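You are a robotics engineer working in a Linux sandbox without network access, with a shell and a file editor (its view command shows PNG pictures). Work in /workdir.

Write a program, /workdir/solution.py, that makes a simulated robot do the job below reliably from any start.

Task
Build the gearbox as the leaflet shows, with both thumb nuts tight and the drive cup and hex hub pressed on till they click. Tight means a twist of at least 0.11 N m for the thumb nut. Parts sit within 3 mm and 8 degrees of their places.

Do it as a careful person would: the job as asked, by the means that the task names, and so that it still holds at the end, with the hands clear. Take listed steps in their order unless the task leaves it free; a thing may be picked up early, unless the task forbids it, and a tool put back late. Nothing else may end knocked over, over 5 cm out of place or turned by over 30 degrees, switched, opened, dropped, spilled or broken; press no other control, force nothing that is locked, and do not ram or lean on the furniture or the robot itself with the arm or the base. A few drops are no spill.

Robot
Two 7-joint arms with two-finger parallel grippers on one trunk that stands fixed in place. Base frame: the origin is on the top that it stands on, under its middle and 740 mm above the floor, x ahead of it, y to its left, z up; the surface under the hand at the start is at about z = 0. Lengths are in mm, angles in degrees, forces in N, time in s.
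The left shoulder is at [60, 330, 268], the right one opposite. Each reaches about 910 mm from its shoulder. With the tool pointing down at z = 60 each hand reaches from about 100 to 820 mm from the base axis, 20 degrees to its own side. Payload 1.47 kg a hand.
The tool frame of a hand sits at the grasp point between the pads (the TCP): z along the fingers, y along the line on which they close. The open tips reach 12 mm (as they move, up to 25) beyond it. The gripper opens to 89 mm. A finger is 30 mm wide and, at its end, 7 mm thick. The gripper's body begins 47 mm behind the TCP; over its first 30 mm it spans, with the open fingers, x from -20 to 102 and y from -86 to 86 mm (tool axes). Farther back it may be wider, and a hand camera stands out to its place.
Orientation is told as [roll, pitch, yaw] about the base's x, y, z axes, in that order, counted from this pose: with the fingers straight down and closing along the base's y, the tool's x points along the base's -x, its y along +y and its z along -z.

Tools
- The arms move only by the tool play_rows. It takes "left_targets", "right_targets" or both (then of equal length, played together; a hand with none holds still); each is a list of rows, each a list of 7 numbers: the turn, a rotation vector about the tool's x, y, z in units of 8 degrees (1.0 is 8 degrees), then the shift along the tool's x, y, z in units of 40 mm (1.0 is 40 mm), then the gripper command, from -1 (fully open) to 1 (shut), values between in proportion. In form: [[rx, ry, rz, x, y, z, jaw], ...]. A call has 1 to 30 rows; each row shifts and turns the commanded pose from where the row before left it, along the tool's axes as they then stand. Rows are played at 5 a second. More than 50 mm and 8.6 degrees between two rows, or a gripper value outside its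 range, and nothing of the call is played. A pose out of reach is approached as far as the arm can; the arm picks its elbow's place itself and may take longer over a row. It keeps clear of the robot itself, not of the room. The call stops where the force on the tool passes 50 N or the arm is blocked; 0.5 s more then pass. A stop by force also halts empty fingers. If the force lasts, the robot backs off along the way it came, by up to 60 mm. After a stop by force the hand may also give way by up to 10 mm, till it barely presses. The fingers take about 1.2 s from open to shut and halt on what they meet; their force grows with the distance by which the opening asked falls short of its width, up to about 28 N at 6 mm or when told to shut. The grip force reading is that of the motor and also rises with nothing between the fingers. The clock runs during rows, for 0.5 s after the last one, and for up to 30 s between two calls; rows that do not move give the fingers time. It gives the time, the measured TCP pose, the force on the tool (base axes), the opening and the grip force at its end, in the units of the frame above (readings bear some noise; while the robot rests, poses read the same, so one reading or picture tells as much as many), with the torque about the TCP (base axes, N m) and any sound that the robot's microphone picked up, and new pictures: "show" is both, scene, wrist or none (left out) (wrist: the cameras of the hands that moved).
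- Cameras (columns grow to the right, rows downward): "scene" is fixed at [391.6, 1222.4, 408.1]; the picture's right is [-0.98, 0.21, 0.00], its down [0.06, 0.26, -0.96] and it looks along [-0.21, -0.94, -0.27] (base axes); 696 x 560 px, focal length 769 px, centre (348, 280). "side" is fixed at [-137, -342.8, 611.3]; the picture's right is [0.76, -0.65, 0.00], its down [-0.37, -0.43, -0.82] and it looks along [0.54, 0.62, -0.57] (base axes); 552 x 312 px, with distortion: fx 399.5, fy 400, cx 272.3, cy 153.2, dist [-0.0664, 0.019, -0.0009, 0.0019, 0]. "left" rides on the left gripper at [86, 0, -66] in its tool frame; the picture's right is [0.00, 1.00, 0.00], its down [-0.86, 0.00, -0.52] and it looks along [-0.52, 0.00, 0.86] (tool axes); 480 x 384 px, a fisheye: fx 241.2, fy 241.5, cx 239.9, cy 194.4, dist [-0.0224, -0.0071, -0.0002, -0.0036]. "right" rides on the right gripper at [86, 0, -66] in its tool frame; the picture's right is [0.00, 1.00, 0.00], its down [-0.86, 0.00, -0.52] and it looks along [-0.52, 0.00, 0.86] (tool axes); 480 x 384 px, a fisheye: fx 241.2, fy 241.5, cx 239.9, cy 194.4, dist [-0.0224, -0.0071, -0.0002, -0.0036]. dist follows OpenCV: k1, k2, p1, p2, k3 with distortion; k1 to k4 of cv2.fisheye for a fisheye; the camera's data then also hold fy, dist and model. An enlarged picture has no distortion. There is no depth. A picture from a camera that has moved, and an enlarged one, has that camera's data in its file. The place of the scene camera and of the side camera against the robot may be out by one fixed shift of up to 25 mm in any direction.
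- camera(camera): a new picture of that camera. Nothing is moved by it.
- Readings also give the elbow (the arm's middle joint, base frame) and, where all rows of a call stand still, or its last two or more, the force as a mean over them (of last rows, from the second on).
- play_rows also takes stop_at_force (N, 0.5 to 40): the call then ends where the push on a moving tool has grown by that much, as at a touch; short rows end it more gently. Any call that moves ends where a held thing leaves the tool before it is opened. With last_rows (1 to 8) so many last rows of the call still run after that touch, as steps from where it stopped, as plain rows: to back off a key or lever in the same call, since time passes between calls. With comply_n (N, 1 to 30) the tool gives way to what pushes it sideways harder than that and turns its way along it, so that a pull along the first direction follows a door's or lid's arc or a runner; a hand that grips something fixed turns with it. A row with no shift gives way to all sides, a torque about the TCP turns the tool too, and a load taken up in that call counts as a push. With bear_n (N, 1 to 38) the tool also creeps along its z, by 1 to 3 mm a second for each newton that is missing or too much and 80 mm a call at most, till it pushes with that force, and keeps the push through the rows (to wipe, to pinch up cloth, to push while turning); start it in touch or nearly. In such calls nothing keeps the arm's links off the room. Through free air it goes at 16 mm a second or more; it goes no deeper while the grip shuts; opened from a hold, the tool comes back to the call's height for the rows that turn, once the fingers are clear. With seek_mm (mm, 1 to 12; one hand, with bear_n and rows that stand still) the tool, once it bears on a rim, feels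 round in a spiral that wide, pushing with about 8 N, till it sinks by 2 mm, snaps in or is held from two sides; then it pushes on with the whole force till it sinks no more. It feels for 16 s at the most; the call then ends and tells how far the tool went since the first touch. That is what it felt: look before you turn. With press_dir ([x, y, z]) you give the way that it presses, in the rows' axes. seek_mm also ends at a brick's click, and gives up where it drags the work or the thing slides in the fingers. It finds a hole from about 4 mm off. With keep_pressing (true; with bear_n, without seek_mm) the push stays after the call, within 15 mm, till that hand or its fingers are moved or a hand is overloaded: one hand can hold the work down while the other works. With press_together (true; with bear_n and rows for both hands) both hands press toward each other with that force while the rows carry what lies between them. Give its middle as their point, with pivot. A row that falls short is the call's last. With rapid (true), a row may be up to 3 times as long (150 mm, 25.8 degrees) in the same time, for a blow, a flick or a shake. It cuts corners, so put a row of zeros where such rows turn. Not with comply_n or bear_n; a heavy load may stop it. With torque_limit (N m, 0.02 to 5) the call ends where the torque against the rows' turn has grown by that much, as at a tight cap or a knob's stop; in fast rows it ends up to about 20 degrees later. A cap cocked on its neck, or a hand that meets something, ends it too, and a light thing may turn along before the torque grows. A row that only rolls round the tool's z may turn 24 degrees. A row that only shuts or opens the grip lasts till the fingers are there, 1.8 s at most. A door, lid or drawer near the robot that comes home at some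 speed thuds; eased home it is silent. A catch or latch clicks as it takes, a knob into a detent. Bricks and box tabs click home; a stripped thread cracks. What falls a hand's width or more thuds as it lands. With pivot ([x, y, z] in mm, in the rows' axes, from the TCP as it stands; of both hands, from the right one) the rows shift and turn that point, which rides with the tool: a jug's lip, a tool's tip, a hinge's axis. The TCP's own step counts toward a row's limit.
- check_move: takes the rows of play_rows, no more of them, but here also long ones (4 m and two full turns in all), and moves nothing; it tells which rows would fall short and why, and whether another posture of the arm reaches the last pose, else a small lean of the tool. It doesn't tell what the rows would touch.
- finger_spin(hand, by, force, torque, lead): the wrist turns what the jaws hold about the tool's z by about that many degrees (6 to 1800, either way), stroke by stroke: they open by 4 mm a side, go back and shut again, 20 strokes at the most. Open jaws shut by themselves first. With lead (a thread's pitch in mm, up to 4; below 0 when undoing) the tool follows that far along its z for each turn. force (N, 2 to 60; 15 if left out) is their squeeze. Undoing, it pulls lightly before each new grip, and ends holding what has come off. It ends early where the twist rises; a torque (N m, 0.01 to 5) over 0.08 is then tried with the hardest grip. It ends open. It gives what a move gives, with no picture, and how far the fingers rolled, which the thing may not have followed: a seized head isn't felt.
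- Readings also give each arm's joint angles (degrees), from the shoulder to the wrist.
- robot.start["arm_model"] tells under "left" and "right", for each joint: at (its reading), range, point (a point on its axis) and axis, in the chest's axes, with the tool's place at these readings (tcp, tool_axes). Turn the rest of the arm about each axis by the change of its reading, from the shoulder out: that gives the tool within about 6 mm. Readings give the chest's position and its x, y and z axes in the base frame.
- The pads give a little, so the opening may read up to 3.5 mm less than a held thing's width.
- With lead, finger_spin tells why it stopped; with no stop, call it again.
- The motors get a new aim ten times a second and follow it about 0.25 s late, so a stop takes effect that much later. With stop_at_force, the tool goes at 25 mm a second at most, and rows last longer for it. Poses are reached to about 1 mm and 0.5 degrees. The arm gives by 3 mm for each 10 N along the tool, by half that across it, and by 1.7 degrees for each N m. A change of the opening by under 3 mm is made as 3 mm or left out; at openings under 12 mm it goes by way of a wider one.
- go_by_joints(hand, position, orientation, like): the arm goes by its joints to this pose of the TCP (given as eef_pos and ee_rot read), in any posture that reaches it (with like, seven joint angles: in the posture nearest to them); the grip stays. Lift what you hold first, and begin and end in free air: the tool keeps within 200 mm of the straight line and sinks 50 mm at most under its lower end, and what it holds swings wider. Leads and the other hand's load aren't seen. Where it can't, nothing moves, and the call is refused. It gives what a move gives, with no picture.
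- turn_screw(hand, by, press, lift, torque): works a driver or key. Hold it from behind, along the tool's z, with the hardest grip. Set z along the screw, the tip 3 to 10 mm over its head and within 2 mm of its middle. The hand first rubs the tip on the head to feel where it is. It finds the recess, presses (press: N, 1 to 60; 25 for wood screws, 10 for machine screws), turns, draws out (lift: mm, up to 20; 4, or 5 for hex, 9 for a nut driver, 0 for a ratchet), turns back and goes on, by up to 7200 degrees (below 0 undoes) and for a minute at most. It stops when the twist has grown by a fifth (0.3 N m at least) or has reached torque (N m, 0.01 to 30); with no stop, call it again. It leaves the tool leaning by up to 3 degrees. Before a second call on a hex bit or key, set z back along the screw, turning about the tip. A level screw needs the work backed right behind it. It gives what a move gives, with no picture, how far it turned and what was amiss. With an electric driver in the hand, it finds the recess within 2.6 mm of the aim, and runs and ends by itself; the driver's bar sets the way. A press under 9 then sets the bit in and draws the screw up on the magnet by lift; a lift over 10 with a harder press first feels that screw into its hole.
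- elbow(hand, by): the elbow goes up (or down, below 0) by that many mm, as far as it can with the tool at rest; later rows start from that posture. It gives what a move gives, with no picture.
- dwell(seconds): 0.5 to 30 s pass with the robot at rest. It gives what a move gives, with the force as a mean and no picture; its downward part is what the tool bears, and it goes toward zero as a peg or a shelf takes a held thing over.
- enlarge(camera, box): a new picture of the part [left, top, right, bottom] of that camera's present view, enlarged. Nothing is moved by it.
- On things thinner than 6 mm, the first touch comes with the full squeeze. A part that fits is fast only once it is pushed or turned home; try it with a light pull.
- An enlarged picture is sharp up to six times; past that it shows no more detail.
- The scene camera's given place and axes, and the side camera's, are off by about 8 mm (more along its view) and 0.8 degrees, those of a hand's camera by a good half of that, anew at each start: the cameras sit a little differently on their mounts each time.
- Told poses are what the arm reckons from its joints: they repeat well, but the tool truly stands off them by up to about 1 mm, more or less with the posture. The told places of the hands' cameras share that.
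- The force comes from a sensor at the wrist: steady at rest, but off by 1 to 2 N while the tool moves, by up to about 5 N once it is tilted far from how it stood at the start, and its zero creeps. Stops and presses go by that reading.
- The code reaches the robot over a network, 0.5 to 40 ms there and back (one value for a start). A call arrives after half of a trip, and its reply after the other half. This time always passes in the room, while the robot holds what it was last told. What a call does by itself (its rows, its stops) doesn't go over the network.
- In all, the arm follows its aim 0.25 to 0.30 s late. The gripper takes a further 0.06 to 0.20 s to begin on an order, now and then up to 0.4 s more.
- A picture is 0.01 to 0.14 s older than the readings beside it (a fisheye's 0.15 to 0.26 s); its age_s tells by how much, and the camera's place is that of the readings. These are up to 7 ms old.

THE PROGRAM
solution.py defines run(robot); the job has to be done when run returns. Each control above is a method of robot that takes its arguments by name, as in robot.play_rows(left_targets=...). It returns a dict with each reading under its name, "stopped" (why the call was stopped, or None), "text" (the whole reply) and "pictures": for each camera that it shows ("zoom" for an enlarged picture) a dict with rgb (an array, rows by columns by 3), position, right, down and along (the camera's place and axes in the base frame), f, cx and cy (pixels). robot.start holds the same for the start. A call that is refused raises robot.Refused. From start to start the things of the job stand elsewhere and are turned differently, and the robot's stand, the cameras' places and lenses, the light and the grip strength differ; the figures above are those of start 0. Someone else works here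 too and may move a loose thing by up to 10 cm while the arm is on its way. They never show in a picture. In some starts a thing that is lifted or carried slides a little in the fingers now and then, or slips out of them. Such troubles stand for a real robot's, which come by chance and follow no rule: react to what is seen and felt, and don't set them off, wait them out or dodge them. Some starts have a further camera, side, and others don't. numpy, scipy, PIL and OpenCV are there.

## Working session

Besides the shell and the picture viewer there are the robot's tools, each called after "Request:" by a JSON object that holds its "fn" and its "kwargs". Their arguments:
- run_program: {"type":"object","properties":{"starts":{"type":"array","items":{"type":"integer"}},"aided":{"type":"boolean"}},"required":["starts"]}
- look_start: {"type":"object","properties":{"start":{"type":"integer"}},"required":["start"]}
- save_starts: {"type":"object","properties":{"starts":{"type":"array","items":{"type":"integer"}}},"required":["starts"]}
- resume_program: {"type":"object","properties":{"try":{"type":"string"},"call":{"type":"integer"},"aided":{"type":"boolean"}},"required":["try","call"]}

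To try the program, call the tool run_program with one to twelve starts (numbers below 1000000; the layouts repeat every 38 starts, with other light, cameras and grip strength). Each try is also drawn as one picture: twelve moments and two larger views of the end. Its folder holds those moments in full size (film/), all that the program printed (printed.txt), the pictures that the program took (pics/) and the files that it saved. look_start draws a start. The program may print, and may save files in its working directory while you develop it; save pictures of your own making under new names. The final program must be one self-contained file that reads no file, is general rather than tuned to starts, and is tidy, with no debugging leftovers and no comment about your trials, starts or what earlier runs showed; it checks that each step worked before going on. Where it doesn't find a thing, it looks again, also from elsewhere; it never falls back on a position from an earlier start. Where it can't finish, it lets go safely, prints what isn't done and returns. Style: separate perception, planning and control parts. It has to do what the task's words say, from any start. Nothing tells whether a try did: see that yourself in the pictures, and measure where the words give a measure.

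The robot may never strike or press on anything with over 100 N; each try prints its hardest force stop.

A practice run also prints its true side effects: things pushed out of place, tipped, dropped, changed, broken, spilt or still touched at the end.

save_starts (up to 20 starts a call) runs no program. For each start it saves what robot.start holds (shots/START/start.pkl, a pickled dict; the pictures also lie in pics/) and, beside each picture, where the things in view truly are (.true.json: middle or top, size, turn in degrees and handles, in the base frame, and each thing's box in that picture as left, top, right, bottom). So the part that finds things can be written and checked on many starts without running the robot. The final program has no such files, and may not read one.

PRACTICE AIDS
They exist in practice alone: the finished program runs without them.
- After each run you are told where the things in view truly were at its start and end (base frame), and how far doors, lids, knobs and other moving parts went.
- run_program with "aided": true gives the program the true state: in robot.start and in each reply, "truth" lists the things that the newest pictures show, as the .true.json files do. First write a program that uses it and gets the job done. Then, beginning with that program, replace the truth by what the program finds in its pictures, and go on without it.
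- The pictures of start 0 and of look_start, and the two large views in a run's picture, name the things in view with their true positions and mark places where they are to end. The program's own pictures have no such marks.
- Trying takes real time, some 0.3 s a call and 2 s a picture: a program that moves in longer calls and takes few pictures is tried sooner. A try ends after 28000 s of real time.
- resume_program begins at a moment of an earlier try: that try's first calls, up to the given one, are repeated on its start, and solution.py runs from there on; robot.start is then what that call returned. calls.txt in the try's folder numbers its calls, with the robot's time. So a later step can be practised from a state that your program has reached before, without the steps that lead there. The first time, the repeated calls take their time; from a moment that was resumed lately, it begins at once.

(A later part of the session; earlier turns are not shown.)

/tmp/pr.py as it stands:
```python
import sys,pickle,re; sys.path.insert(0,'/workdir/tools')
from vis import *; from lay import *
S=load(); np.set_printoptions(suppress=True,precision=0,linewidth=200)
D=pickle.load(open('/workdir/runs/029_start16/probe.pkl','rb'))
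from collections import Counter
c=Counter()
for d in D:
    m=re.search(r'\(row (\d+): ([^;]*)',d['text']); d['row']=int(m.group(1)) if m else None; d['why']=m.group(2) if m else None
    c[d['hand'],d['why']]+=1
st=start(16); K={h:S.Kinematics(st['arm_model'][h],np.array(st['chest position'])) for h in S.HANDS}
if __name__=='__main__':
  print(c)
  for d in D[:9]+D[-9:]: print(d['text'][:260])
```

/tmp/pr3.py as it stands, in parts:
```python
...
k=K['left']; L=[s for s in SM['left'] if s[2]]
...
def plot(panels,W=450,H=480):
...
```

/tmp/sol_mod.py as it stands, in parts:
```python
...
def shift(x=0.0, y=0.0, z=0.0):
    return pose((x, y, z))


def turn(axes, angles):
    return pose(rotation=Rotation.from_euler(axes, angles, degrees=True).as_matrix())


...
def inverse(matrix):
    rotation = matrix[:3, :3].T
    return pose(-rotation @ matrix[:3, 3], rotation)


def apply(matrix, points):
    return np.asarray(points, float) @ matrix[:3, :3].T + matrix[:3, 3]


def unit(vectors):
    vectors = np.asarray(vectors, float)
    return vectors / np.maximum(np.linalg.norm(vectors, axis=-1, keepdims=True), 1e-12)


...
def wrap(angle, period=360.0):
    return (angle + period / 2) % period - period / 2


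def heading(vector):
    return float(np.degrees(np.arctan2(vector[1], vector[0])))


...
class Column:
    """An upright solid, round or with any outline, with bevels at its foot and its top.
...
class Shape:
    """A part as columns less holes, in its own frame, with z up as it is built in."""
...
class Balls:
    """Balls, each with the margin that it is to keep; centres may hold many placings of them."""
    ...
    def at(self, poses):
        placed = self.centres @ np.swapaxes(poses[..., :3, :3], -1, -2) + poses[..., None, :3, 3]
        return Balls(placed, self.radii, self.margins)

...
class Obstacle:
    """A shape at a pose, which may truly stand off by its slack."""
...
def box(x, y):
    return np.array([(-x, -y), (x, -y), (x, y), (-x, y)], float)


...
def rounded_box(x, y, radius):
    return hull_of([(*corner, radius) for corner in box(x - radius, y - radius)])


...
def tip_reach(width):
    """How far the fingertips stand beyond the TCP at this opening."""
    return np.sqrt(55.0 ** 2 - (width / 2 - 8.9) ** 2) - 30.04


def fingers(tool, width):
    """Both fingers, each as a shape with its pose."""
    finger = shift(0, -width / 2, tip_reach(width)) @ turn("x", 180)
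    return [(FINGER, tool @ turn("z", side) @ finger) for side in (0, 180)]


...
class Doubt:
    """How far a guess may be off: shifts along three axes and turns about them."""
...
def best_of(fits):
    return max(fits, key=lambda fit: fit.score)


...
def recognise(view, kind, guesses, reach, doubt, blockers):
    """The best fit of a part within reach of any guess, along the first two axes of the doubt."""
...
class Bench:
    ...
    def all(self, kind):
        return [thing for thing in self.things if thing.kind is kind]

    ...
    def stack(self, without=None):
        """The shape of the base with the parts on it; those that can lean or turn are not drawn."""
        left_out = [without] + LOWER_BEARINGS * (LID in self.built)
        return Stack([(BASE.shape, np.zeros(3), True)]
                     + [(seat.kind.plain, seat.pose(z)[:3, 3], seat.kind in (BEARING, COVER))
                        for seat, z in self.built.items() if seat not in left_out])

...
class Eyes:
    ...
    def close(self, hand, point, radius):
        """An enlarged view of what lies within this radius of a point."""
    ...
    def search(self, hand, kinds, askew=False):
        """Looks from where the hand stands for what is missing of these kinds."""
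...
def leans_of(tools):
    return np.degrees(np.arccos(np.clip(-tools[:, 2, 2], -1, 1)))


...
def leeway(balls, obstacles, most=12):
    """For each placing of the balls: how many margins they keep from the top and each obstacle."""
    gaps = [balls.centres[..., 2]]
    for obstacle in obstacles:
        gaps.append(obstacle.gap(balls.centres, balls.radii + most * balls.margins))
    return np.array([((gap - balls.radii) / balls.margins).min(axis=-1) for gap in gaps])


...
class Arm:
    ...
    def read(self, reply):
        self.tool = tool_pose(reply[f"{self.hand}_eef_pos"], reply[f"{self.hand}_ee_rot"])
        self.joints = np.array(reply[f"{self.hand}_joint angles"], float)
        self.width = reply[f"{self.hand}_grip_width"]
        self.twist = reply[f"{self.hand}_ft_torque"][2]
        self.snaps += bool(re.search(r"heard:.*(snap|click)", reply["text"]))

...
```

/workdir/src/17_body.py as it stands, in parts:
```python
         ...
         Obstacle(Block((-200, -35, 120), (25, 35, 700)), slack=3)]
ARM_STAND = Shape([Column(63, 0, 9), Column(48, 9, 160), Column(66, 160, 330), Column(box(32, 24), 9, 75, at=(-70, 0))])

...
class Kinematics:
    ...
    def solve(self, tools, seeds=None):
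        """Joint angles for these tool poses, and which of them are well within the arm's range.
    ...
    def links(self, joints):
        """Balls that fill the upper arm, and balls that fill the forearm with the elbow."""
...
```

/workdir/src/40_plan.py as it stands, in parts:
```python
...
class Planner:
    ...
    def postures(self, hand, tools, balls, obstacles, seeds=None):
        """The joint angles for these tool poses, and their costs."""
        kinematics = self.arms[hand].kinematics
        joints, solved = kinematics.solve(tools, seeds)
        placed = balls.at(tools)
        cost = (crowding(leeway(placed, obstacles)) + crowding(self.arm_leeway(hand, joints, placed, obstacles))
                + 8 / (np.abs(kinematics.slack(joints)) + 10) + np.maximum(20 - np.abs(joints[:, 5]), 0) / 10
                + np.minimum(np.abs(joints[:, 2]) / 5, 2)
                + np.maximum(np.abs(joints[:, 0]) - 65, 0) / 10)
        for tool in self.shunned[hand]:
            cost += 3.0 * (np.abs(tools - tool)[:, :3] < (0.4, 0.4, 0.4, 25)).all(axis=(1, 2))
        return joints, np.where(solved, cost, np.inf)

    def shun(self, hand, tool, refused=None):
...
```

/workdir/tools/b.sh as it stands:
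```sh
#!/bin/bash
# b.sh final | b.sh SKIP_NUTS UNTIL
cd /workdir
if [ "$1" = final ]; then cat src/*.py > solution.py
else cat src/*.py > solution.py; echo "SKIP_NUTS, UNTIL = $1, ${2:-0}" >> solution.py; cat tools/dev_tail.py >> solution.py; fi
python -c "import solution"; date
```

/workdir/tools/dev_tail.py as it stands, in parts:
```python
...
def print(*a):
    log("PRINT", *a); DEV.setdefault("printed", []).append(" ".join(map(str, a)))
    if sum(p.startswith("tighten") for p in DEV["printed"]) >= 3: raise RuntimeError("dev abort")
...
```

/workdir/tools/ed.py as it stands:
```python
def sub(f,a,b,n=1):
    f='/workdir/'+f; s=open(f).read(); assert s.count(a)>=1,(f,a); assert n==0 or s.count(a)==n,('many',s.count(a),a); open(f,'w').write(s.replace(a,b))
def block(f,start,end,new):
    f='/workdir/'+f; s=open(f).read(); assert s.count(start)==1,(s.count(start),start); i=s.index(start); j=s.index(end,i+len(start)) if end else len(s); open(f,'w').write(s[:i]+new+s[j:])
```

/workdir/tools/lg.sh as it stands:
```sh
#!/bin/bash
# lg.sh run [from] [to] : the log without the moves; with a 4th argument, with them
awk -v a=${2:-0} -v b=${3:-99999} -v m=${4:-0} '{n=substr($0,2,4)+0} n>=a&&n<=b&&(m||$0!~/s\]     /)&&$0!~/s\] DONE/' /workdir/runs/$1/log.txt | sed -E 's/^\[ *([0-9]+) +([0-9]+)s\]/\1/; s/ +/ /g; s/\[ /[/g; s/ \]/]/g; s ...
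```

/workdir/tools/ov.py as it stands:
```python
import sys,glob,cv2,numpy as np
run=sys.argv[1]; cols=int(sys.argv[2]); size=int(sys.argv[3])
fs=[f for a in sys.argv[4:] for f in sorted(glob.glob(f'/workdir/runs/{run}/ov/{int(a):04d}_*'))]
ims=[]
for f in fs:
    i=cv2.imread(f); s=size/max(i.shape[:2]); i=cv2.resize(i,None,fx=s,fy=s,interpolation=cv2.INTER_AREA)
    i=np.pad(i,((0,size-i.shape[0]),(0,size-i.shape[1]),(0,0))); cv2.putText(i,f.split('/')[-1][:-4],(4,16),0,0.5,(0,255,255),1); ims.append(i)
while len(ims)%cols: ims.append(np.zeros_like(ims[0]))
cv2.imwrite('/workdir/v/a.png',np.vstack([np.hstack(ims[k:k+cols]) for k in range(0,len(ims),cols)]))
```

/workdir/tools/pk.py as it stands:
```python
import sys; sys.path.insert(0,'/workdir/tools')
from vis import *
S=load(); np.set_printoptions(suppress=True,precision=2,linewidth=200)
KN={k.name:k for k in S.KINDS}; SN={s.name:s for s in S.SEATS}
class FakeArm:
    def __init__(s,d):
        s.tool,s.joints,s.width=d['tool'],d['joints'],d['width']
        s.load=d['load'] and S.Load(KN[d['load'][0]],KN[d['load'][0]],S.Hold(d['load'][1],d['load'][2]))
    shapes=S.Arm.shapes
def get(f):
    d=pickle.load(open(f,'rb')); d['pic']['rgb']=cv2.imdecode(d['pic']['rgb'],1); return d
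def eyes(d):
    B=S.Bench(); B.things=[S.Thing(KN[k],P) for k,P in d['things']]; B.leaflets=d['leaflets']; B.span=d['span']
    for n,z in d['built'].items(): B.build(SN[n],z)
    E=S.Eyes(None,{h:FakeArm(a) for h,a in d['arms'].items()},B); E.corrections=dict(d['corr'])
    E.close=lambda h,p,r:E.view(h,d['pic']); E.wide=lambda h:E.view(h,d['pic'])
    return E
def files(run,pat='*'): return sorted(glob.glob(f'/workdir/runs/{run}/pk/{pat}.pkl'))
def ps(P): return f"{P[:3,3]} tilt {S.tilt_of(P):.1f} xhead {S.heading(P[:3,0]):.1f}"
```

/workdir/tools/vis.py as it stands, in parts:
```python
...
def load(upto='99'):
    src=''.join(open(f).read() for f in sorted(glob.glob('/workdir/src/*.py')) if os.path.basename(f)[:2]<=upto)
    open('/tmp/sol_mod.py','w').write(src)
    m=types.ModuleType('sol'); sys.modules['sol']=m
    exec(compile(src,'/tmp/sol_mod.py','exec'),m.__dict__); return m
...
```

View /workdir/v/a.png

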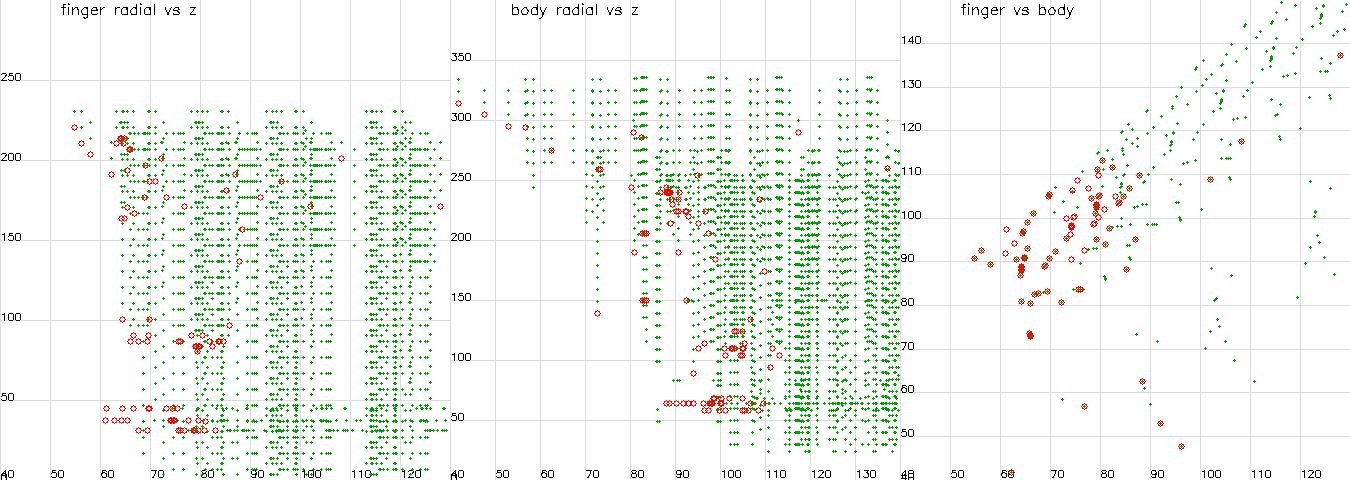

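```bash
cd /workdir; cat > /tmp/pr5.py <<'EOF'
exec(open('/tmp/pr.py').read().split("if __name__")[0])
rows=[]
for n in range(0,len(D),9):
    d=D[n]
    T=d['tools'][1]; way=S.unit(T[:2,3]-(60,330)); lean=S.leans_of(T[None])[0]
    off=S.wrap(S.heading(T[:2,2])-S.heading(-way)) if lean>1 else S.wrap(S.heading(T[:2,0])-S.heading(-way))
    def lim(d):
        m=re.search(r'fall short: row ([\d, ]+)',d['text']); bad=sorted(map(int,m.group(1).replace(',',' ').split())) if m else []
        return bad
    b=lim(d); sh=float(re.search(r'short by ([\d.]+)',d['text']).group(1)) if b else 0
    r=np.hypot(*(d['tools'][b[0]][:2,3]-(60,330)))+sh if b else 0
    z=[]
    for e in D[n+2:n+7]:
        bb=lim(e); z.append('ok' if not bb else ('>' if bb[-1]==23 else '~')+str(int(e['tools'][bb[0]][2,3]))+('' if bb[-1]==23 else '-'+str(int(e['tools'][bb[-1]][2,3]))))
    rows.append((d['hand'],round(lean),np.sign(round(T[2,0],1)),round(off),round(S.heading(way)),round(r),(d['why'] or '')[-9:],z))
for r in sorted(rows): 
    if r[0]=='right' or r[1]>10: print(r[0][0],*r[1:7],*r[7])
EOF
python /tmp/pr5.py
```

```text
l 15 -1.0 13 -44 104 ot's body >190 ok ok ok ok
l 15 -1.0 25 -54 105 ot's body >120 ok ok ok ok
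l 15 1.0 8 -74 145 ot's body >230 >230 >220 >190 ok
l 15 1.0 26 -28 140 shoulder) >220 >210 >190 ok ok
l 15 1.0 34 -59 130 ot's body >230 >200 >100 ok ok
l 30 -1.0 -49 -87 455 ot's body >230 >230 >230 >230 >230
l 30 -1.0 -48 -84 357 ot's body >100 ok ok ok >20
l 30 -1.0 -24 -81 95 ot's body ok ok ok ok >20
l 30 -1.0 -22 -33 107 ot's body >100 ok ok ok ok
l 30 -1.0 2 -89 296 ot's body ok ok ok ok ok
l 30 -1.0 3 -13 106 ot's body >100 ok ok ok ok
l 30 -1.0 4 -33 105 ot's body >100 ok ok ok ok
l 30 -1.0 7 -86 295 ot's body ok ok ok ok ok
l 30 -1.0 29 -54 110 ot's body >100 ok ok ok ok
l 30 -1.0 33 -22 116 ot's body >180 >100 ok ok ok
l 30 1.0 -48 -46 111 ot's body >220 ok ok ok ok
l 30 1.0 -39 -63 110 ot's body >220 ~50-50 ok ok ok
l 30 1.0 -24 -85 116 ot's body >190 >100 ok ok ok
l 30 1.0 -20 -65 118 ot's body >200 >100 ok ok ok
l 30 1.0 -17 -51 119 ot's body >200 >110 ok ok ok
l 30 1.0 -11 -49 119 ot's body >190 >150 ok ok ok
l 30 1.0 23 -44 116 ot's body >210 >100 ok ok ok
l 30 1.0 48 -77 103 ot's body >220 ok ok ok ok
l 45 -1.0 -47 -29 120 ot's body >170 >90 ok ok ok
l 45 -1.0 -31 -25 119 ot's body >170 >90 ok ok ok
l 45 -1.0 -5 -68 99 ot's body ok ok ok ok ok
l 45 -1.0 27 -80 105 ot's body >200 ok ok ok ok
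l 45 -1.0 34 -82 106 ot's body >220 ok ok ok ok
l 45 -1.0 38 -19 120 ot's body >220 >90 ok ok ok
l 45 1.0 -47 -64 110 ot's body >220 ok ok ok ok
l 45 1.0 -36 -54 113 ot's body >220 ok ok ok ok
l 45 1.0 -35 -28 117 ot's body >220 >90 ok ok ok
l 45 1.0 -35 -10 120 ot's body >220 >90 ok ok ok
l 45 1.0 -10 -74 98 ot's body ~230-180 ~230-230 ~230-230 ~170-170 ok
l 45 1.0 -8 -67 99 shoulder) ~60-60 ok ok ok ok
l 45 1.0 13 -18 116 ot's body >170 ok ok ok ok
l 45 1.0 19 -13 118 ot's body >170 >90 ok ok ok
l 45 1.0 31 -41 116 ot's body >220 >90 ok ok ok
l 45 1.0 34 -46 116 ot's body >220 >90 ok ok ok
l 60 -1.0 -37 -68 110 ot's body >100 >10 ok ok ok
l 60 -1.0 -12 -41 109 ot's body >90 ok ok ok ok
l 60 -1.0 11 -52 111 ot's body >100 ok ok ok ok
l 60 -1.0 20 -79 105 ot's body >90 ok ok ok ok
l 60 -1.0 28 -76 107 ot's body >100 ok ok ok ok
l 60 1.0 -49 -78 305 ot's body >230 >230 >230 >230 >230
l 60 1.0 -30 -71 108 ot's body >210 ok ok ok ok
l 60 1.0 -24 -5 119 ot's body >170 >90 ok ok ok
l 60 1.0 -8 -74 99 ot's body >10 ok ~50-50 ~60-60 ~50-50
l 60 1.0 28 -43 116 ot's body >210 >80 ok ok ok
l 60 1.0 39 -13 121 ot's body >210 >90 ok ok ok
r 0 0.0 -175 -42 184 other arm >230 >230 >230 >230 >230
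r 0 0.0 6 -83 172 other arm >230 >230 >230 >230 >230
r 0 0.0 37 -16 183 other arm >230 >230 >230 >230 >230
r 0 0.0 65 -40 184 other arm >230 >230 >230 >230 >230
r 0 0.0 80 -21 175 other arm >230 >230 >230 >230 >230
r 0 0.0 143 -73 176 other arm >230 >230 >230 >230 >230
r 0 0.0 170 -56 176 other arm >230 >230 >230 >230 >230
r 0 0.0 172 -78 174 other arm >230 >230 >230 >230 >230
r 15 -1.0 -94 -20 173 other arm >230 >230 >230 >230 >230
r 15 -1.0 -10 -68 104 other arm >230 >230 ~230-60 ~230-130 ~230-200
r 15 1.0 -63 -55 129 other arm >230 >230 >230 >230 ~230-150
r 15 1.0 -35 -66 133 ot's body >230 >230 >230 >230 >230
r 30 -1.0 -77 -41 126 ot's body >230 >230 ~230-20 ~230-140 ~230-220
r 30 -1.0 -53 -19 119 ot's body >230 >230 >230 ~230-130 ok
r 30 -1.0 -34 -46 110 ot's body >230 >230 >230 >230 ok
r 30 -1.0 -30 -39 111 ot's body >230 >230 >230 >230 ok
r 30 -1.0 11 -45 109 ot's body >230 >230 >230 >220 ok
r 30 -1.0 24 -78 102 ot's body >230 ~230-150 ~230-180 ~230-220 ok
r 30 -1.0 36 -83 103 ot's body >230 ~230-140 ~230-170 ~230-210 ok
r 30 1.0 -98 -24 151 ot's body >230 >230 >230 >230 >230
r 30 1.0 -62 -47 112 ot's body >230 >230 >230 >230 ok
r 30 1.0 -58 -37 114 ot's body >230 >230 >230 >230 ~230-230
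r 30 1.0 -34 -29 119 ot's body >230 >230 >230 >230 >220
r 30 1.0 -4 -78 116 other arm >230 >230 >230 >230 >230
r 30 1.0 7 -79 116 ot's body >230 >230 >230 >230 >230
r 30 1.0 13 -47 119 ot's body >230 >230 >230 >230 >230
r 30 1.0 34 -81 113 ot's body >230 >230 >230 >230 >230
r 45 -1.0 -59 -55 112 ot's body >230 ~230-180 ~230-210 ok ok
r 45 -1.0 -31 -58 110 ot's body >230 ~230-200 ~230-230 ok ok
r 45 -1.0 -17 -52 109 ot's body >230 ~230-150 ~230-230 ok ok
r 45 -1.0 -13 -54 105 ot's body >230 ~230-170 ~230-230 ok ok
r 45 -1.0 -4 -28 110 ot's body >230 ~230-110 ~230-220 ok ok
r 45 1.0 -85 -41 129 ot's body >230 >230 >230 >230 ~230-220
r 45 1.0 -65 -26 119 ot's body >230 >230 >230 >230 ok
r 45 1.0 -54 -66 111 ot's body >230 >230 >230 ~230-60 ok
r 45 1.0 -17 -33 113 ot's body >230 >230 >230 >230 ok
r 60 -1.0 -99 -19 149 ot's body >230 >230 >230 >230 ~230-40
r 60 -1.0 -55 -28 119 ot's body >230 >230 ~230-200 ~230-220 ok
r 60 -1.0 -16 -76 305 ot's body >230 ok ok ok ok
r 60 -1.0 -13 -66 101 ot's body >230 ~230-230 ok ok ok
r 60 1.0 -57 -38 117 ot's body >230 >230 >230 >230 ok
r 60 1.0 -55 -40 116 ot's body >230 >230 >230 ~230-220 ok
r 60 1.0 -14 -52 106 ot's body >230 >230 >230 ok ok
```

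```bash
cd /workdir; cat > /tmp/pr6.py <<'EOF'
exec(open('/tmp/pr3.py').read())
from scipy.optimize import differential_evolution
keep=(tr>10)&(np.hypot(T[:,0,3]-60,T[:,1,3]-330)<150)
own=(np.linalg.norm(b.centres[:,:,None]-up.centres[:,None],axis=3)-S.LINK_RADIUS-b.radii[:,None]).min(axis=(1,2))/5
cur=np.minimum(((k.stand.gap(b.centres,np.inf)-b.radii)/HB.margins).min(1),own)
print('n',keep.sum(),'bad',(keep&bad).sum(),'current: bad passed',(keep&bad&(cur>=1)).sum(),'ok refused',(keep&~bad&(cur<1)).sum())
m=keep&(cur>=1); C=b.centres[m]-(60,330,0); B=bad[m]; need=HB.radii+HB.margins+2
idx=np.r_[0:62,65:69]; C=C[:,idx]; need=need[idx]
def gap(p):
    hx,hy,h,rr,R,z1=p
    e=np.stack([np.abs(C[...,0])-hx+rr,np.abs(C[...,1])-hy+rr],-1); s=np.linalg.norm(np.maximum(e,0),axis=-1)+np.minimum(e.max(-1),0)-rr; v=C[...,2]-h
    g1=np.hypot(np.maximum(s,0),np.maximum(v,0))+np.minimum(np.maximum(s,v),0)
    s=np.hypot(C[...,0],C[...,1])-R; v=np.maximum(z1-C[...,2],C[...,2]-330)
    g2=np.hypot(np.maximum(s,0),np.maximum(v,0))+np.minimum(np.maximum(s,v),0)
    return (np.minimum(g1,g2)-need).min(1)
def cost(p):
    g=gap(p); return 12*np.clip(1+g[B]/3,0,1).sum()+np.clip(1-g[~B]/1,0,1).sum()/2
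r=differential_evolution(cost,[(55,110),(55,100),(50,140),(5,55),(60,95),(100,220)],maxiter=25,popsize=8,seed=0,polish=False)
g=gap(r.x); print(r.x,'bad passed',(g[B]>0).sum(),np.sort(g[B])[-12:],'ok refused',(g[~B]<0).sum(),'of',(~B).sum())
for t,q,x in zip(T[m][B],Q[m][B],g[B]):
    if x>0: print(f"r{np.hypot(*(t[:2,3]-(60,330))):.0f} b{S.heading(t[:2,3]-(60,330)):.0f} z{t[2,3]:.0f} lean{S.leans_of(t[None])[0]:.0f} xz{t[2,0]:.1f}",q,x)
EOF
python /tmp/pr6.py | tail -n +2
```

```text
trunk-caused 18 ok with trunk gap<10 1108
n 2229 bad 94 current: bad passed 44 ok refused 426
[ 80.  65.  93.  55.  65. 170.] bad passed 0 [-5. -5. -5. -5. -4. -4. -4. -3. -3. -3. -2. -1.] ok refused 41 of 1709
```

```bash
cd /workdir; python - <<'EOF'
import sys; sys.path.insert(0,'tools')
from ed import *
sub('src/17_body.py','''ARM_STAND = Shape([Column(63, 0, 9), Column(48, 9, 160), Column(66, 160, 330), Column(box(32, 24), 9, 75, at=(-70, 0))])''',
'''ARM_STAND = Shape([Column(rounded_box(80, 65, 55), 0, 93), Column(48, 93, 160), Column(66, 160, 330),
                   Column(box(32, 24), 0, 75, at=(-70, 0))])''')
EOF
tools/b.sh final; cat > /tmp/pr7.py <<'EOF'
exec(open('/tmp/pr3.py').read())
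k=K['right']; kl=K['left']
# every row counts, also those behind a short one
L=[]
for d in D:
    if d['hand']!='right' or (d['why'] and 'meet' not in d['why']): continue
    m=re.search(r'fall short: row ([\d, ]+)',d['text']); bb=set(map(int,m.group(1).replace(',',' ').split())) if m else set()
    T=np.array(d['tools'][1:]); Q,ok=k.solve(T,[d['q']]*len(T))
    L+=[(T[i],Q[i],i+1 in bb,d) for i in range(len(T)) if ok[i] and T[i][2,3]<170 and (i+1 not in bb or i+1==min(bb) or i+2 not in bb or i%3==0)]
T=np.array([s[0] for s in L]); Q=np.array([s[1] for s in L]); bad=np.array([s[2] for s in L]); oq=L[0][3]['oq']; ot=L[0][3]['otool']; print(oq)
b=HB.at(T); up,fore=k.links(Q); lu,lf=kl.links(oq[None]); print(lu.centres)
fix=np.minimum(S.leeway(b,S.TRUNK+[kl.stand]).min(0),S.leeway(fore,S.TRUNK+[kl.stand]).min(0))>=1
body=kl.body(oq,ot,88.8); cur=np.minimum(S.leeway(b,[body]).min(0),S.leeway(fore,[body]).min(0))>=1
print('n',fix.sum(),'bad',(fix&bad).sum(),'current: bad passed',(fix&bad&cur).sum(),'ok refused',(fix&~bad&~cur).sum())
for room in (0,10,20,34):
  for r0 in (80,90,100):
    o=S.Obstacle(S.Balls(lu.centres,np.array([r0,70,65])+room,None)); c=np.minimum(S.leeway(b,[o]).min(0),S.leeway(fore,[o]).min(0))>=1
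    print(room,r0,'bad passed',(fix&bad&c).sum(),'ok refused',(fix&~bad&~c).sum())
G=np.linalg.norm(b.centres-lu.centres[0,0],axis=2)-HB.radii; F=np.linalg.norm(fore.centres-lu.centres[0,0],axis=2)-fore.radii
bad=bad
plot([(G[:,np.r_[0:62,65]].min(1),G[:,66:69].min(1),(70,200),(70,220),fix,'hand vs wrist'),(G[:,62:65].min(1),G[:,np.r_[0:62,65:69]].min(1),(70,200),(70,220),fix,'camera vs rest'),(G.min(1),F.min(1),(70,200),(70,260),fix,'hand vs fore')])
EOF
python /tmp/pr7.py | tail -n +3
```

```text
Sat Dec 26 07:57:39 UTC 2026
[-61. -29.   1. 124.   0.  85.  -0.]
[[[ 60. 330. 268.]
  [ 37. 288. 356.]
  [ 14. 246. 444.]]]
n 2061 bad 282 current: bad passed 61 ok refused 132
0 80 bad passed 272 ok refused 0
0 90 bad passed 255 ok refused 1
0 100 bad passed 206 ok refused 5
10 80 bad passed 255 ok refused 1
10 90 bad passed 206 ok refused 5
10 100 bad passed 176 ok refused 14
20 80 bad passed 204 ok refused 5
20 90 bad passed 174 ok refused 14
20 100 bad passed 112 ok refused 25
34 80 bad passed 156 ok refused 22
34 90 bad passed 98 ok refused 43
34 100 bad passed 61 ok refused 132
```

View /workdir/v/a.png

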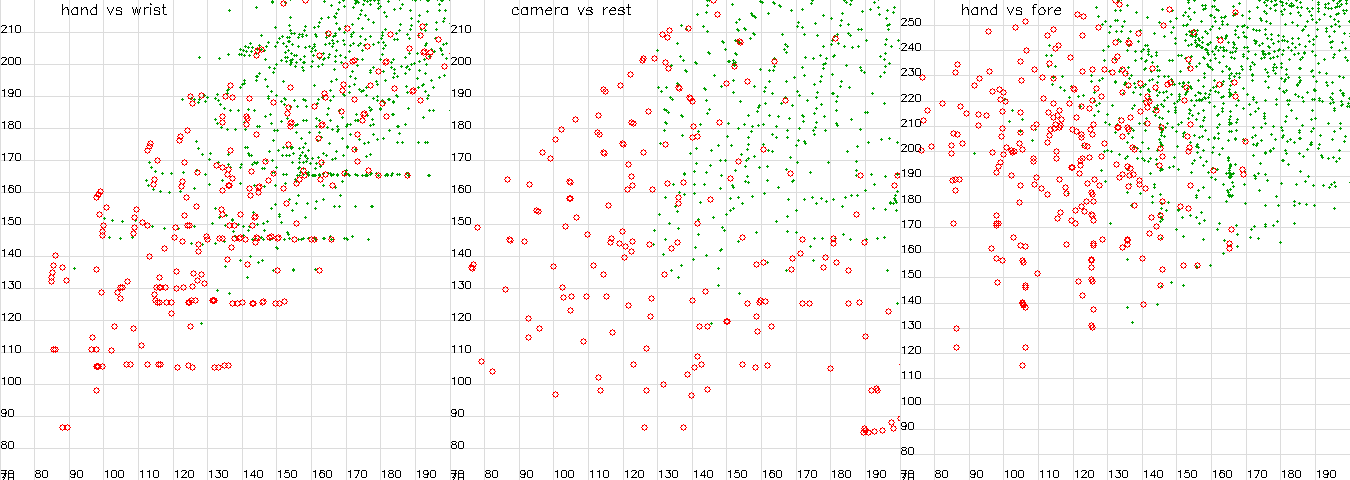

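```bash
cd /workdir; python - <<'EOF'
import sys; sys.path.insert(0,'tools')
from ed import *
sub('src/40_plan.py','''        for tool in self.shunned[hand]:
            cost += 3.0 * (np.abs(tools - tool)[:, :3] < (0.4, 0.4, 0.4, 25)).all(axis=(1, 2))
        return joints, np.where(solved, cost, np.inf)
''','''        offs = np.abs(tools[:, None] - np.reshape(self.shunned[hand], (-1, 4, 4))) / (0.4, 0.4, 0.4, 25)
        near, same = ((offs.max(axis=(2, 3)) < share).sum(axis=1) for share in (1, 0.35))
        return joints, np.where(solved & (same < 2), cost + 3 * near, np.inf)
''')
EOF
tools/b.sh final
python tools/ov.py 027_start80 4 330 75 146 180 196 496 513 527 576; cp v/a.png v/b.png; python tools/ov.py 027_start79 4 330 160 306 393 397; python -c "
import cv2,numpy as np
cv2.imwrite('v/a.png',np.vstack([cv2.imread('v/b.png'),cv2.imread('v/a.png')]))"; for r in 79 80; do tools/lg.sh 027_start$r | grep " load " | cut -c1-110; done
```

```text
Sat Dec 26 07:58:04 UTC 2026
77 load bearing 0.86 raw/used [-0.9 -0.3 0.2] [-0.1 -0.2 -0.5] 0.2
95 load bearing 0.85 raw/used [-0.4 0.0 -0.] [-0.2 0.0 -0.2] 0.2
119 load bearing 0.82 raw/used [-1.4 0.1 0.9] [-0.5 0.1 0.2] 0.7
126 load bearing 0.83 raw/used [-1.1 -0.1 0.9] [-0.5 -0.0 0.4] 0.3
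143 load input gear 0.61 raw/used [1.0 -0.6 -0.3] [0.3 -0.4 0.6] 0.7
160 load cluster gear 0.34 None
176 load cluster gear 0.63 raw/used [-0.1 0.2 0.5] [-0.0 0.1 0.4] 0.4
196 load output gear 0.65 raw/used [-1.5 -0.6 -0.2] [-0.3 -0.4 -1.5] 0.4
218 load cover 0.68 raw/used [0.0 -0.0 1.] [0.0 -0.0 1.] 0.4
236 load thumb nut 0.86 raw/used [-1.6 0.3 1.9] [-0.3 0.3 0.6] 0.4
306 load thumb nut 0.36 None
320 load thumb nut 0.81 raw/used [-1.3 -0.2 1.] [-0.2 -0.2 -0.] 0.3
393 load bearing 0.40 raw/used [5.5 0.2 1.3] [3.6 0.1 3.8] 28.1
397 load bearing 0.35 None
416 load bearing 0.81 raw/used [0.2 -0.3 0.8] [0.3 -0.2 0.6] 0.4
426 load bearing 0.79 raw/used [0.0 -0.4 -0.] [0.0 -0.2 -0.] 11.7
430 load bearing 0.81 raw/used [1.3 -0.1 -1.4] [0.2 -0.1 -0.1] 0.8
75 load bearing 0.52 raw/used [-10.2 -0.0 9.4] [-6.8 -0.1 6.1] 5.9
93 load bearing 0.85 raw/used [-0.9 0.6 0.2] [-0.1 0.4 -0.5] 0.2
111 load bearing 0.77 raw/used [-2.1 0.2 1.] [-0.4 0.2 -0.5] 1.1
128 load input gear 0.73 raw/used [0.4 0.3 -0.8] [0.1 0.2 -0.4] 0.6
146 load cluster gear 0.37 None
160 load cluster gear 0.65 raw/used [-0.2 0.1 -0.6] [-0.0 0.0 -0.8] 0.1
180 load output gear 0.28 None
196 load output gear 0.28 None
210 load output gear 0.67 raw/used [-0.4 -0.6 0.8] [-0.1 -0.4 0.4] 0.2
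230 load cover 0.69 raw/used [0.3 0.3 -0.] [0.0 0.2 0.3] 0.5
248 load thumb nut 0.79 raw/used [0.3 0.4 -0.7] [0.0 0.2 -0.5] 0.5
311 load thumb nut 0.80 raw/used [-0.3 0.6 -0.] [-0.0 0.3 -0.3] 0.3
379 load bearing 0.83 raw/used [-1.6 -0.1 2.] [-0.2 -0.1 0.3] 0.8
398 load bearing 0.75 raw/used [-1.6 0.2 1.7] [-0.2 0.1 0.1] 0.3
432 load bearing 0.82 raw/used [1.2 0.3 -1.5] [0.1 0.3 -0.2] 0.3
464 load drive cup 0.60 raw/used [-1.0 -0.2 -0.5] [-1.6 -0.1 0.5] 0.5
496 load drive cup 0.28 None
513 load drive cup 0.25 None
527 load drive cup 0.30 None
541 load drive cup 0.55 raw/used [-0.5 -0.7 1.2] [-0.0 -0.5 0.8] 0.2
576 load hex hub 0.36 None
592 load hex hub 0.52 raw/used [0.9 0.1 0.4] [0.6 0.1 0.6] 0.8
```

View /workdir/v/a.png

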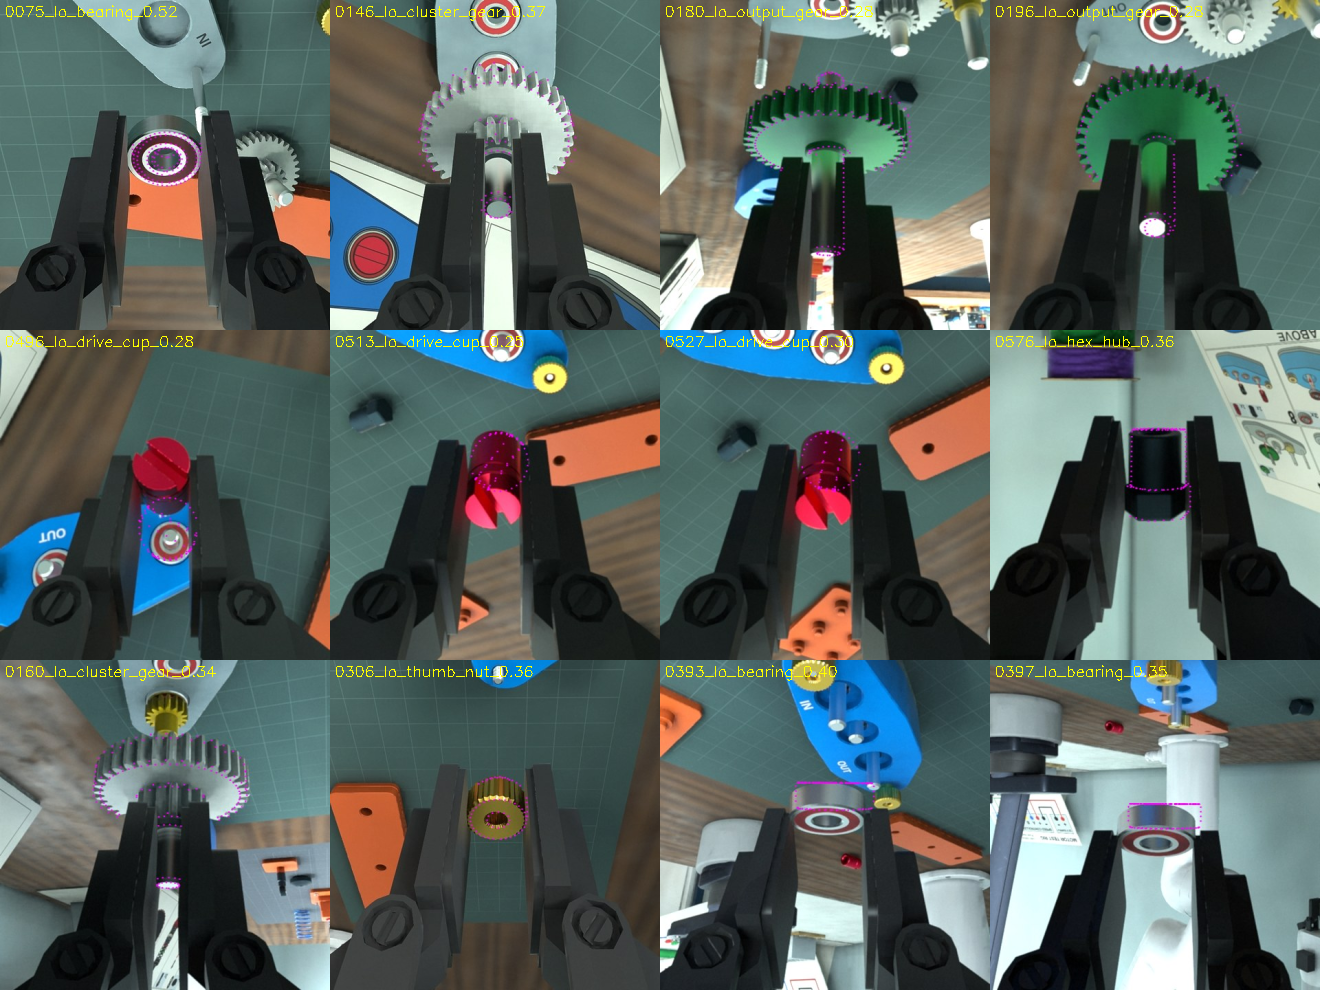

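```bash
cd /workdir; cat > /tmp/ld.py <<'EOF'
exec(open('/workdir/tools/pk.py').read())
import time
bad={'027_start80':(75,146,180,196,496,513,527,576,464,592),'027_start79':(160,306,393,397,426)}
for run,calls in bad.items():
  for c in calls:
    d=get(files(run,f'{c:04d}_lo')[0]); E=eyes(d); h=d['hand']; a=E.arms[h]; m=a.load.model; hold=a.load.hold
    G=a.tool@S.inverse(hold.tool); v=E.close(h,0,0); bl=S.fingers(a.tool,hold.width); loc=lambda P:S.apply(S.inverse(a.tool)@P,m.shape.middle)
    pads=a.tool@S.shift(z=S.tip_reach(hold.width)-6); fits=[]
    db=S.Doubt((1.5,1.5,1),(1.5,1.5,3),a.tool[:3,[2,0,1]])
    for y in (-2,-1,0,1,2):
      for sw in ((0,),range(-36,37,9)):
        gs=[pads@S.shift(0,y)@S.turn('y',s)@S.inverse(pads)@G for s in sw]
        fits.append(S.recognise(v,m,gs,4 if len(sw)==1 else 12,db,bl))
    f=S.best_of(fits); ax=lambda P:(S.inverse(a.tool)@P)[:3,2]
    print(run[-2:],c,h,m.name,'w',a.width,'guess',loc(G),ax(G),'| best',round(f.score,2),loc(f.pose)-loc(G),ax(f.pose),'down',-a.tool[2,:3])
EOF
python /tmp/ld.py
```

```text
80 75 left bearing w 21.6 guess [-0.18  0.7  24.56] [ 0.  0. -1.] | best 0.89 [-0.02 -1.01 -0.45] [ 0.  0. -1.] down [-0.01 -0.    1.  ]
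80 146 left cluster gear w 8.1 guess [-0.87 -0.24 33.46] [-0.  0. -1.] | best 0.65 [0.19 0.48 0.18] [-0.    0.01 -1.  ] down [-0.02 -0.    1.  ]
80 180 right output gear w 8.1 guess [ 8.07 -0.33 33.9 ] [-0.5   0.   -0.86] | best 0.62 [-0.5  -1.29  1.01] [-0.5  -0.01 -0.86] down [ 0.5  -0.    0.87]
80 196 right output gear w 8.1 guess [ 0.05 -0.6  37.17] [-0. -0. -1.] | best 0.7 [-0.51 -1.06  0.95] [-0.   -0.01 -1.  ] down [-0.01  0.    1.  ]
80 496 right drive cup w 16.1 guess [ 7.12  0.15 23.32] [ 0.87  0.   -0.5 ] | best 0.59 [-0.14 -1.93 -0.43] [ 0.86  0.   -0.5 ] down [-0.87 -0.    0.5 ]
80 513 right drive cup w 16.1 guess [-0.29  0.03 26.5 ] [ 0.  0. -1.] | best 0.69 [ 0.33 -1.79  0.08] [ 0.01 -0.   -1.  ] down [-0. -0.  1.]
80 527 right drive cup w 16.1 guess [ 0.67 -0.1  27.08] [ 0. -0. -1.] | best 0.73 [-0.12 -1.91  0.31] [ 0.01 -0.   -1.  ] down [-0. -0.  1.]
80 576 right hex hub w 19.6 guess [-5.54 -0.08 23.55] [-0.86  0.   -0.5 ] | best 0.62 [-0.43 -1.18  1.22] [-0.87  0.   -0.5 ] down [0.86 0.01 0.51]
80 464 left drive cup w 16.1 guess [ 7.28  0.5  23.38] [ 0.86  0.   -0.5 ] | best 0.71 [ 0.9  -0.38 -3.02] [ 0.87  0.   -0.49] down [-0.86 -0.01  0.51]
80 592 right hex hub w 19.6 guess [-6.27  0.02 25.2 ] [-0.71  0.   -0.7 ] | best 0.73 [ 0.3  -1.18  0.82] [-0.71 -0.01 -0.71] down [0.71 0.01 0.71]
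79 160 left cluster gear w 8.0 guess [ 5.92 -0.52 32.22] [-0.5   0.   -0.87] | best 0.62 [0.06 0.78 0.67] [-0.49 -0.   -0.87] down [ 0.5  -0.01  0.86]
79 306 right thumb nut w 17.7 guess [-0.1   0.13 23.06] [ 0. -0. -1.] | best 0.8 [-1.28 -1.03  0.59] [-0. -0. -1.] down [-0. -0.  1.]
79 393 left bearing w 21.2 guess [13.39  0.45 24.91] [-0.5  -0.   -0.87] | best 0.82 [ 0.2  -2.01  1.37] [-0.49 -0.01 -0.87] down [ 0.49 -0.    0.87]
79 397 left bearing w 21.2 guess [16.99  0.53 28.66] [-0.85 -0.   -0.53] | best 0.78 [-2.6  -2.05 -3.31] [-0.5  -0.01 -0.87] down [0.85 0.01 0.53]
79 426 left bearing w 21.9 guess [14.66  0.43 24.53] [-0.49  0.   -0.87] | best 0.83 [-0.07 -0.41  0.13] [-0.31 -0.01 -0.95] down [0.48 0.   0.88]
```

```bash
cd /workdir; tools/lg.sh 027_start80 | grep "calibration\|measure base" | cut -c1-120 | head -70; tools/lg.sh 027_start79 | grep "calibration" | cut -c1-120
```

```text
18 measure base l 0.71 [410.7 -80.1 -5.4] t0.5 h30.5 moved [2.5 -2.5 -2.4]
21 measure base l 0.73 [407.8 -71.9 -4.7] t0.2 h30.6 moved [-0.4 5.7 -1.7]
24 measure base l 0.68 [415.9 -73.6 -5.2] t0.1 h30.7 moved [7.7 4.0 -2.2]
24 calibration [-0.71, -1.19, -6.67, 0.02, -0.23, -0.04] [411.3 -75.2 -0.] t0.0 h30.6 miss 1.0
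24 calibration [-0.75, -1.25, -6.65, 0.01, -0.22, -0.04] [411.4 -75.2 -0.] t0.0 h30.6 miss 0.9
24 calibration [-0.75, -1.25, -6.65, 0.01, -0.22, -0.04] [411.4 -75.2 -0.] t0.0 h30.6 miss 0.9
30 measure base r 0.66 [420.1 -76.7 1.8] t0.4 h30.3 moved [8.7 -1.5 1.8]
33 measure base r 0.65 [407.9 -67.5 1.8] t0.5 h30.6 moved [-3.4 7.7 1.8]
36 measure base r 0.66 [403.8 -79.4 1.7] t0.4 h30.9 moved [-7.5 -4.2 1.8]
36 calibration [4.54, 4.01, 5.39, -0.35, -0.03, -0.05] [411.2 -75.2 -0.] t0.0 h30.6 miss 2.0
36 calibration [2.38, 3.0, 6.31, -0.62, 0.48, -0.21] [410.4 -75.1 0.] t0.1 h30.8 miss 2.7
36 calibration [2.31, 2.82, 6.41, -0.66, 0.5, -0.17] [410.4 -75.1 0.] t0.1 h30.7 miss 2.7
76 measure base l 0.66 [411.5 -75.2 0.5] t0.2 h30.5 moved [1.1 -0.1 0.5]
81 measure base l 0.71 [411.9 -75.3 0.5] t0.2 h30.7 moved [0.4 -0.2 -0.1]
94 measure base l 0.70 [411.1 -75.2 0.3] t0.2 h30.6 moved [-0.8 0.1 -0.2]
99 measure base l 0.74 [411.1 -76.2 0.3] t0.2 h30.6 moved [-0.0 -1.0 0.]
112 measure base l 0.76 [411.2 -76.3 0.4] t0.1 h30.6 moved [0.1 -0.1 0.1]
117 measure base l 0.75 [410.9 -76.5 0.4] t0.2 h30.5 moved [-0.3 -0.2 0.]
129 measure base l 0.75 [410.9 -76.6 0.4] t0.2 h30.7 moved [0.0 -0.0 -0.]
134 measure base l 0.59 [410.8 -76.6 2.5] t1.0 h30.2 moved [-0.1 -0.1 2.1]
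161 measure base l 0.74 [410.9 -76.8 0.5] t0.4 h30.5 moved [0.1 -0.2 -2.1]
166 measure base l 0.63 [411.1 -76.2 0.2] t0.4 h30.1 moved [0.2 0.6 -0.3]
211 measure base r 0.65 [411.4 -75.9 -0.] t0.4 h30.7 moved [0.3 0.3 -0.2]
216 measure base r 0.62 [411.0 -75.9 -0.2] t0.6 h31.0 moved [-0.4 -0.0 -0.2]
231 measure base l 0.58 [409.8 -76.4 -0.] t0.3 h30.4 moved [-1.2 -0.5 0.2]
237 measure base l 0.64 [410.5 -76.4 0.2] t0.1 h30.5 moved [0.7 0.0 0.2]
249 measure base l 0.69 [410.5 -76.3 -0.1] t0.1 h30.4 moved [0.0 0.1 -0.3]
254 measure base l 0.70 [410.6 -76.2 -0.1] t0.3 h30.3 moved [0.1 0.1 -0.]
259 measure base l 0.66 [410.9 -75.4 0.3] t0.2 h30.3 moved [0.3 0.8 0.5]
265 measure base r 0.71 [411.1 -75.7 -0.5] t0.4 h31.0 moved [0.2 -0.3 -0.8]
300 measure base l 0.66 [410.2 -74.8 0.3] t0.2 h29.4 moved [-1.0 0.9 0.7]
312 measure base l 0.66 [410.1 -75.0 0.3] t0.4 h29.4 moved [-0.1 -0.2 -0.]
318 measure base l 0.68 [409.7 -74.3 0.3] t1.3 h28.9 moved [-0.3 0.7 0.]
323 measure base l 0.68 [409.7 -75.5 0.2] t0.2 h29.1 moved [-0.0 -1.2 -0.1]
328 measure base r 0.62 [410.6 -76.2 0.4] t0.4 h29.7 moved [0.9 -0.7 0.2]
367 measure base l 0.70 [410.9 -76.4 0.3] t0.3 h28.9 moved [0.3 -0.2 -0.1]
380 measure base l 0.70 [411.3 -75.4 -0.2] t0.1 h28.6 moved [0.4 1.0 -0.4]
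386 measure base l 0.68 [411.4 -75.5 0.] t0.2 h28.9 moved [0.1 -0.1 0.2]
399 measure base l 0.75 [410.9 -76.3 -0.3] t0.2 h29.0 moved [-0.5 -0.8 -0.3]
405 measure base l 0.73 [410.4 -76.5 -0.1] t0.2 h28.9 moved [-0.5 -0.3 0.2]
433 measure base l 0.80 [410.9 -75.6 -0.2] t0.3 h28.8 moved [0.5 0.9 -0.1]
440 measure base l 0.80 [411.3 -75.7 -0.1] t0.3 h28.5 moved [0.4 -0.1 0.1]
465 measure base l 0.56 [412.1 -76.3 0.6] t1.8 h29.2 moved [0.8 -0.5 0.7]
470 measure base l 0.51 [409.8 -75.8 0.] t0.0 h28.9 moved [-2.3 0.5 -0.6]
474 measure base l 0.81 [411.7 -76.5 0.] t0.3 h28.5 moved [1.9 -0.7 0.]
478 measure base l 0.78 [411.3 -76.6 -0.3] t0.1 h28.7 moved [-0.4 -0.1 -0.3]
542 measure base r 0.69 [410.8 -75.9 -0.4] t0.8 h29.1 moved [-0.5 0.7 -0.2]
547 measure base r 0.66 [410.8 -75.8 -0.5] t0.8 h29.2 moved [0.0 0.0 -0.]
552 measure base r 0.66 [410.9 -75.9 -0.4] t0.7 h29.1 moved [0.1 -0.1 0.]
559 measure base r 0.67 [412.1 -74.6 -0.5] t0.8 h29.1 moved [1.2 1.4 -0.1]
593 measure base r 0.72 [412.9 -77.0 -0.4] t0.1 h29.3 moved [0.8 -2.4 0.1]
599 measure base r 0.74 [412.0 -77.5 -0.] t0.0 h29.4 moved [-0.9 -0.6 0.4]
604 measure base r 0.70 [412.6 -76.5 -0.3] t0.3 h29.2 moved [0.7 1.1 -0.3]
611 measure base r 0.70 [413.9 -75.1 -0.3] t0.3 h29.2 moved [1.3 1.4 -0.]
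25 calibration [1.22, 0.25, 5.64, -0.3, -0.06, -0.1] [272.6 98.1 0.] t0.0 h-115.0 miss 1.4
25 calibration [1.9, 0.39, 6.17, -0.27, -0.23, -0.07] [272.6 98.5 0.] t0.0 h-114.9 miss 1.8
25 calibration [1.93, 0.38, 6.21, -0.28, -0.24, -0.07] [272.6 98.5 0.] t0.0 h-114.9 miss 1.9
37 calibration [4.99, 4.88, -0.99, -0.2, 0.1, -0.1] [272.9 98.0 -0.] t0.0 h-115.2 miss 1.3
37 calibration [5.03, 4.82, -0.98, -0.22, 0.09, -0.1] [272.9 98.0 -0.] t0.0 h-115.2 miss 1.3
37 calibration [5.03, 4.8, -0.98, -0.22, 0.09, -0.1] [272.9 98.0 -0.] t0.0 h-115.2 miss 1.3
```

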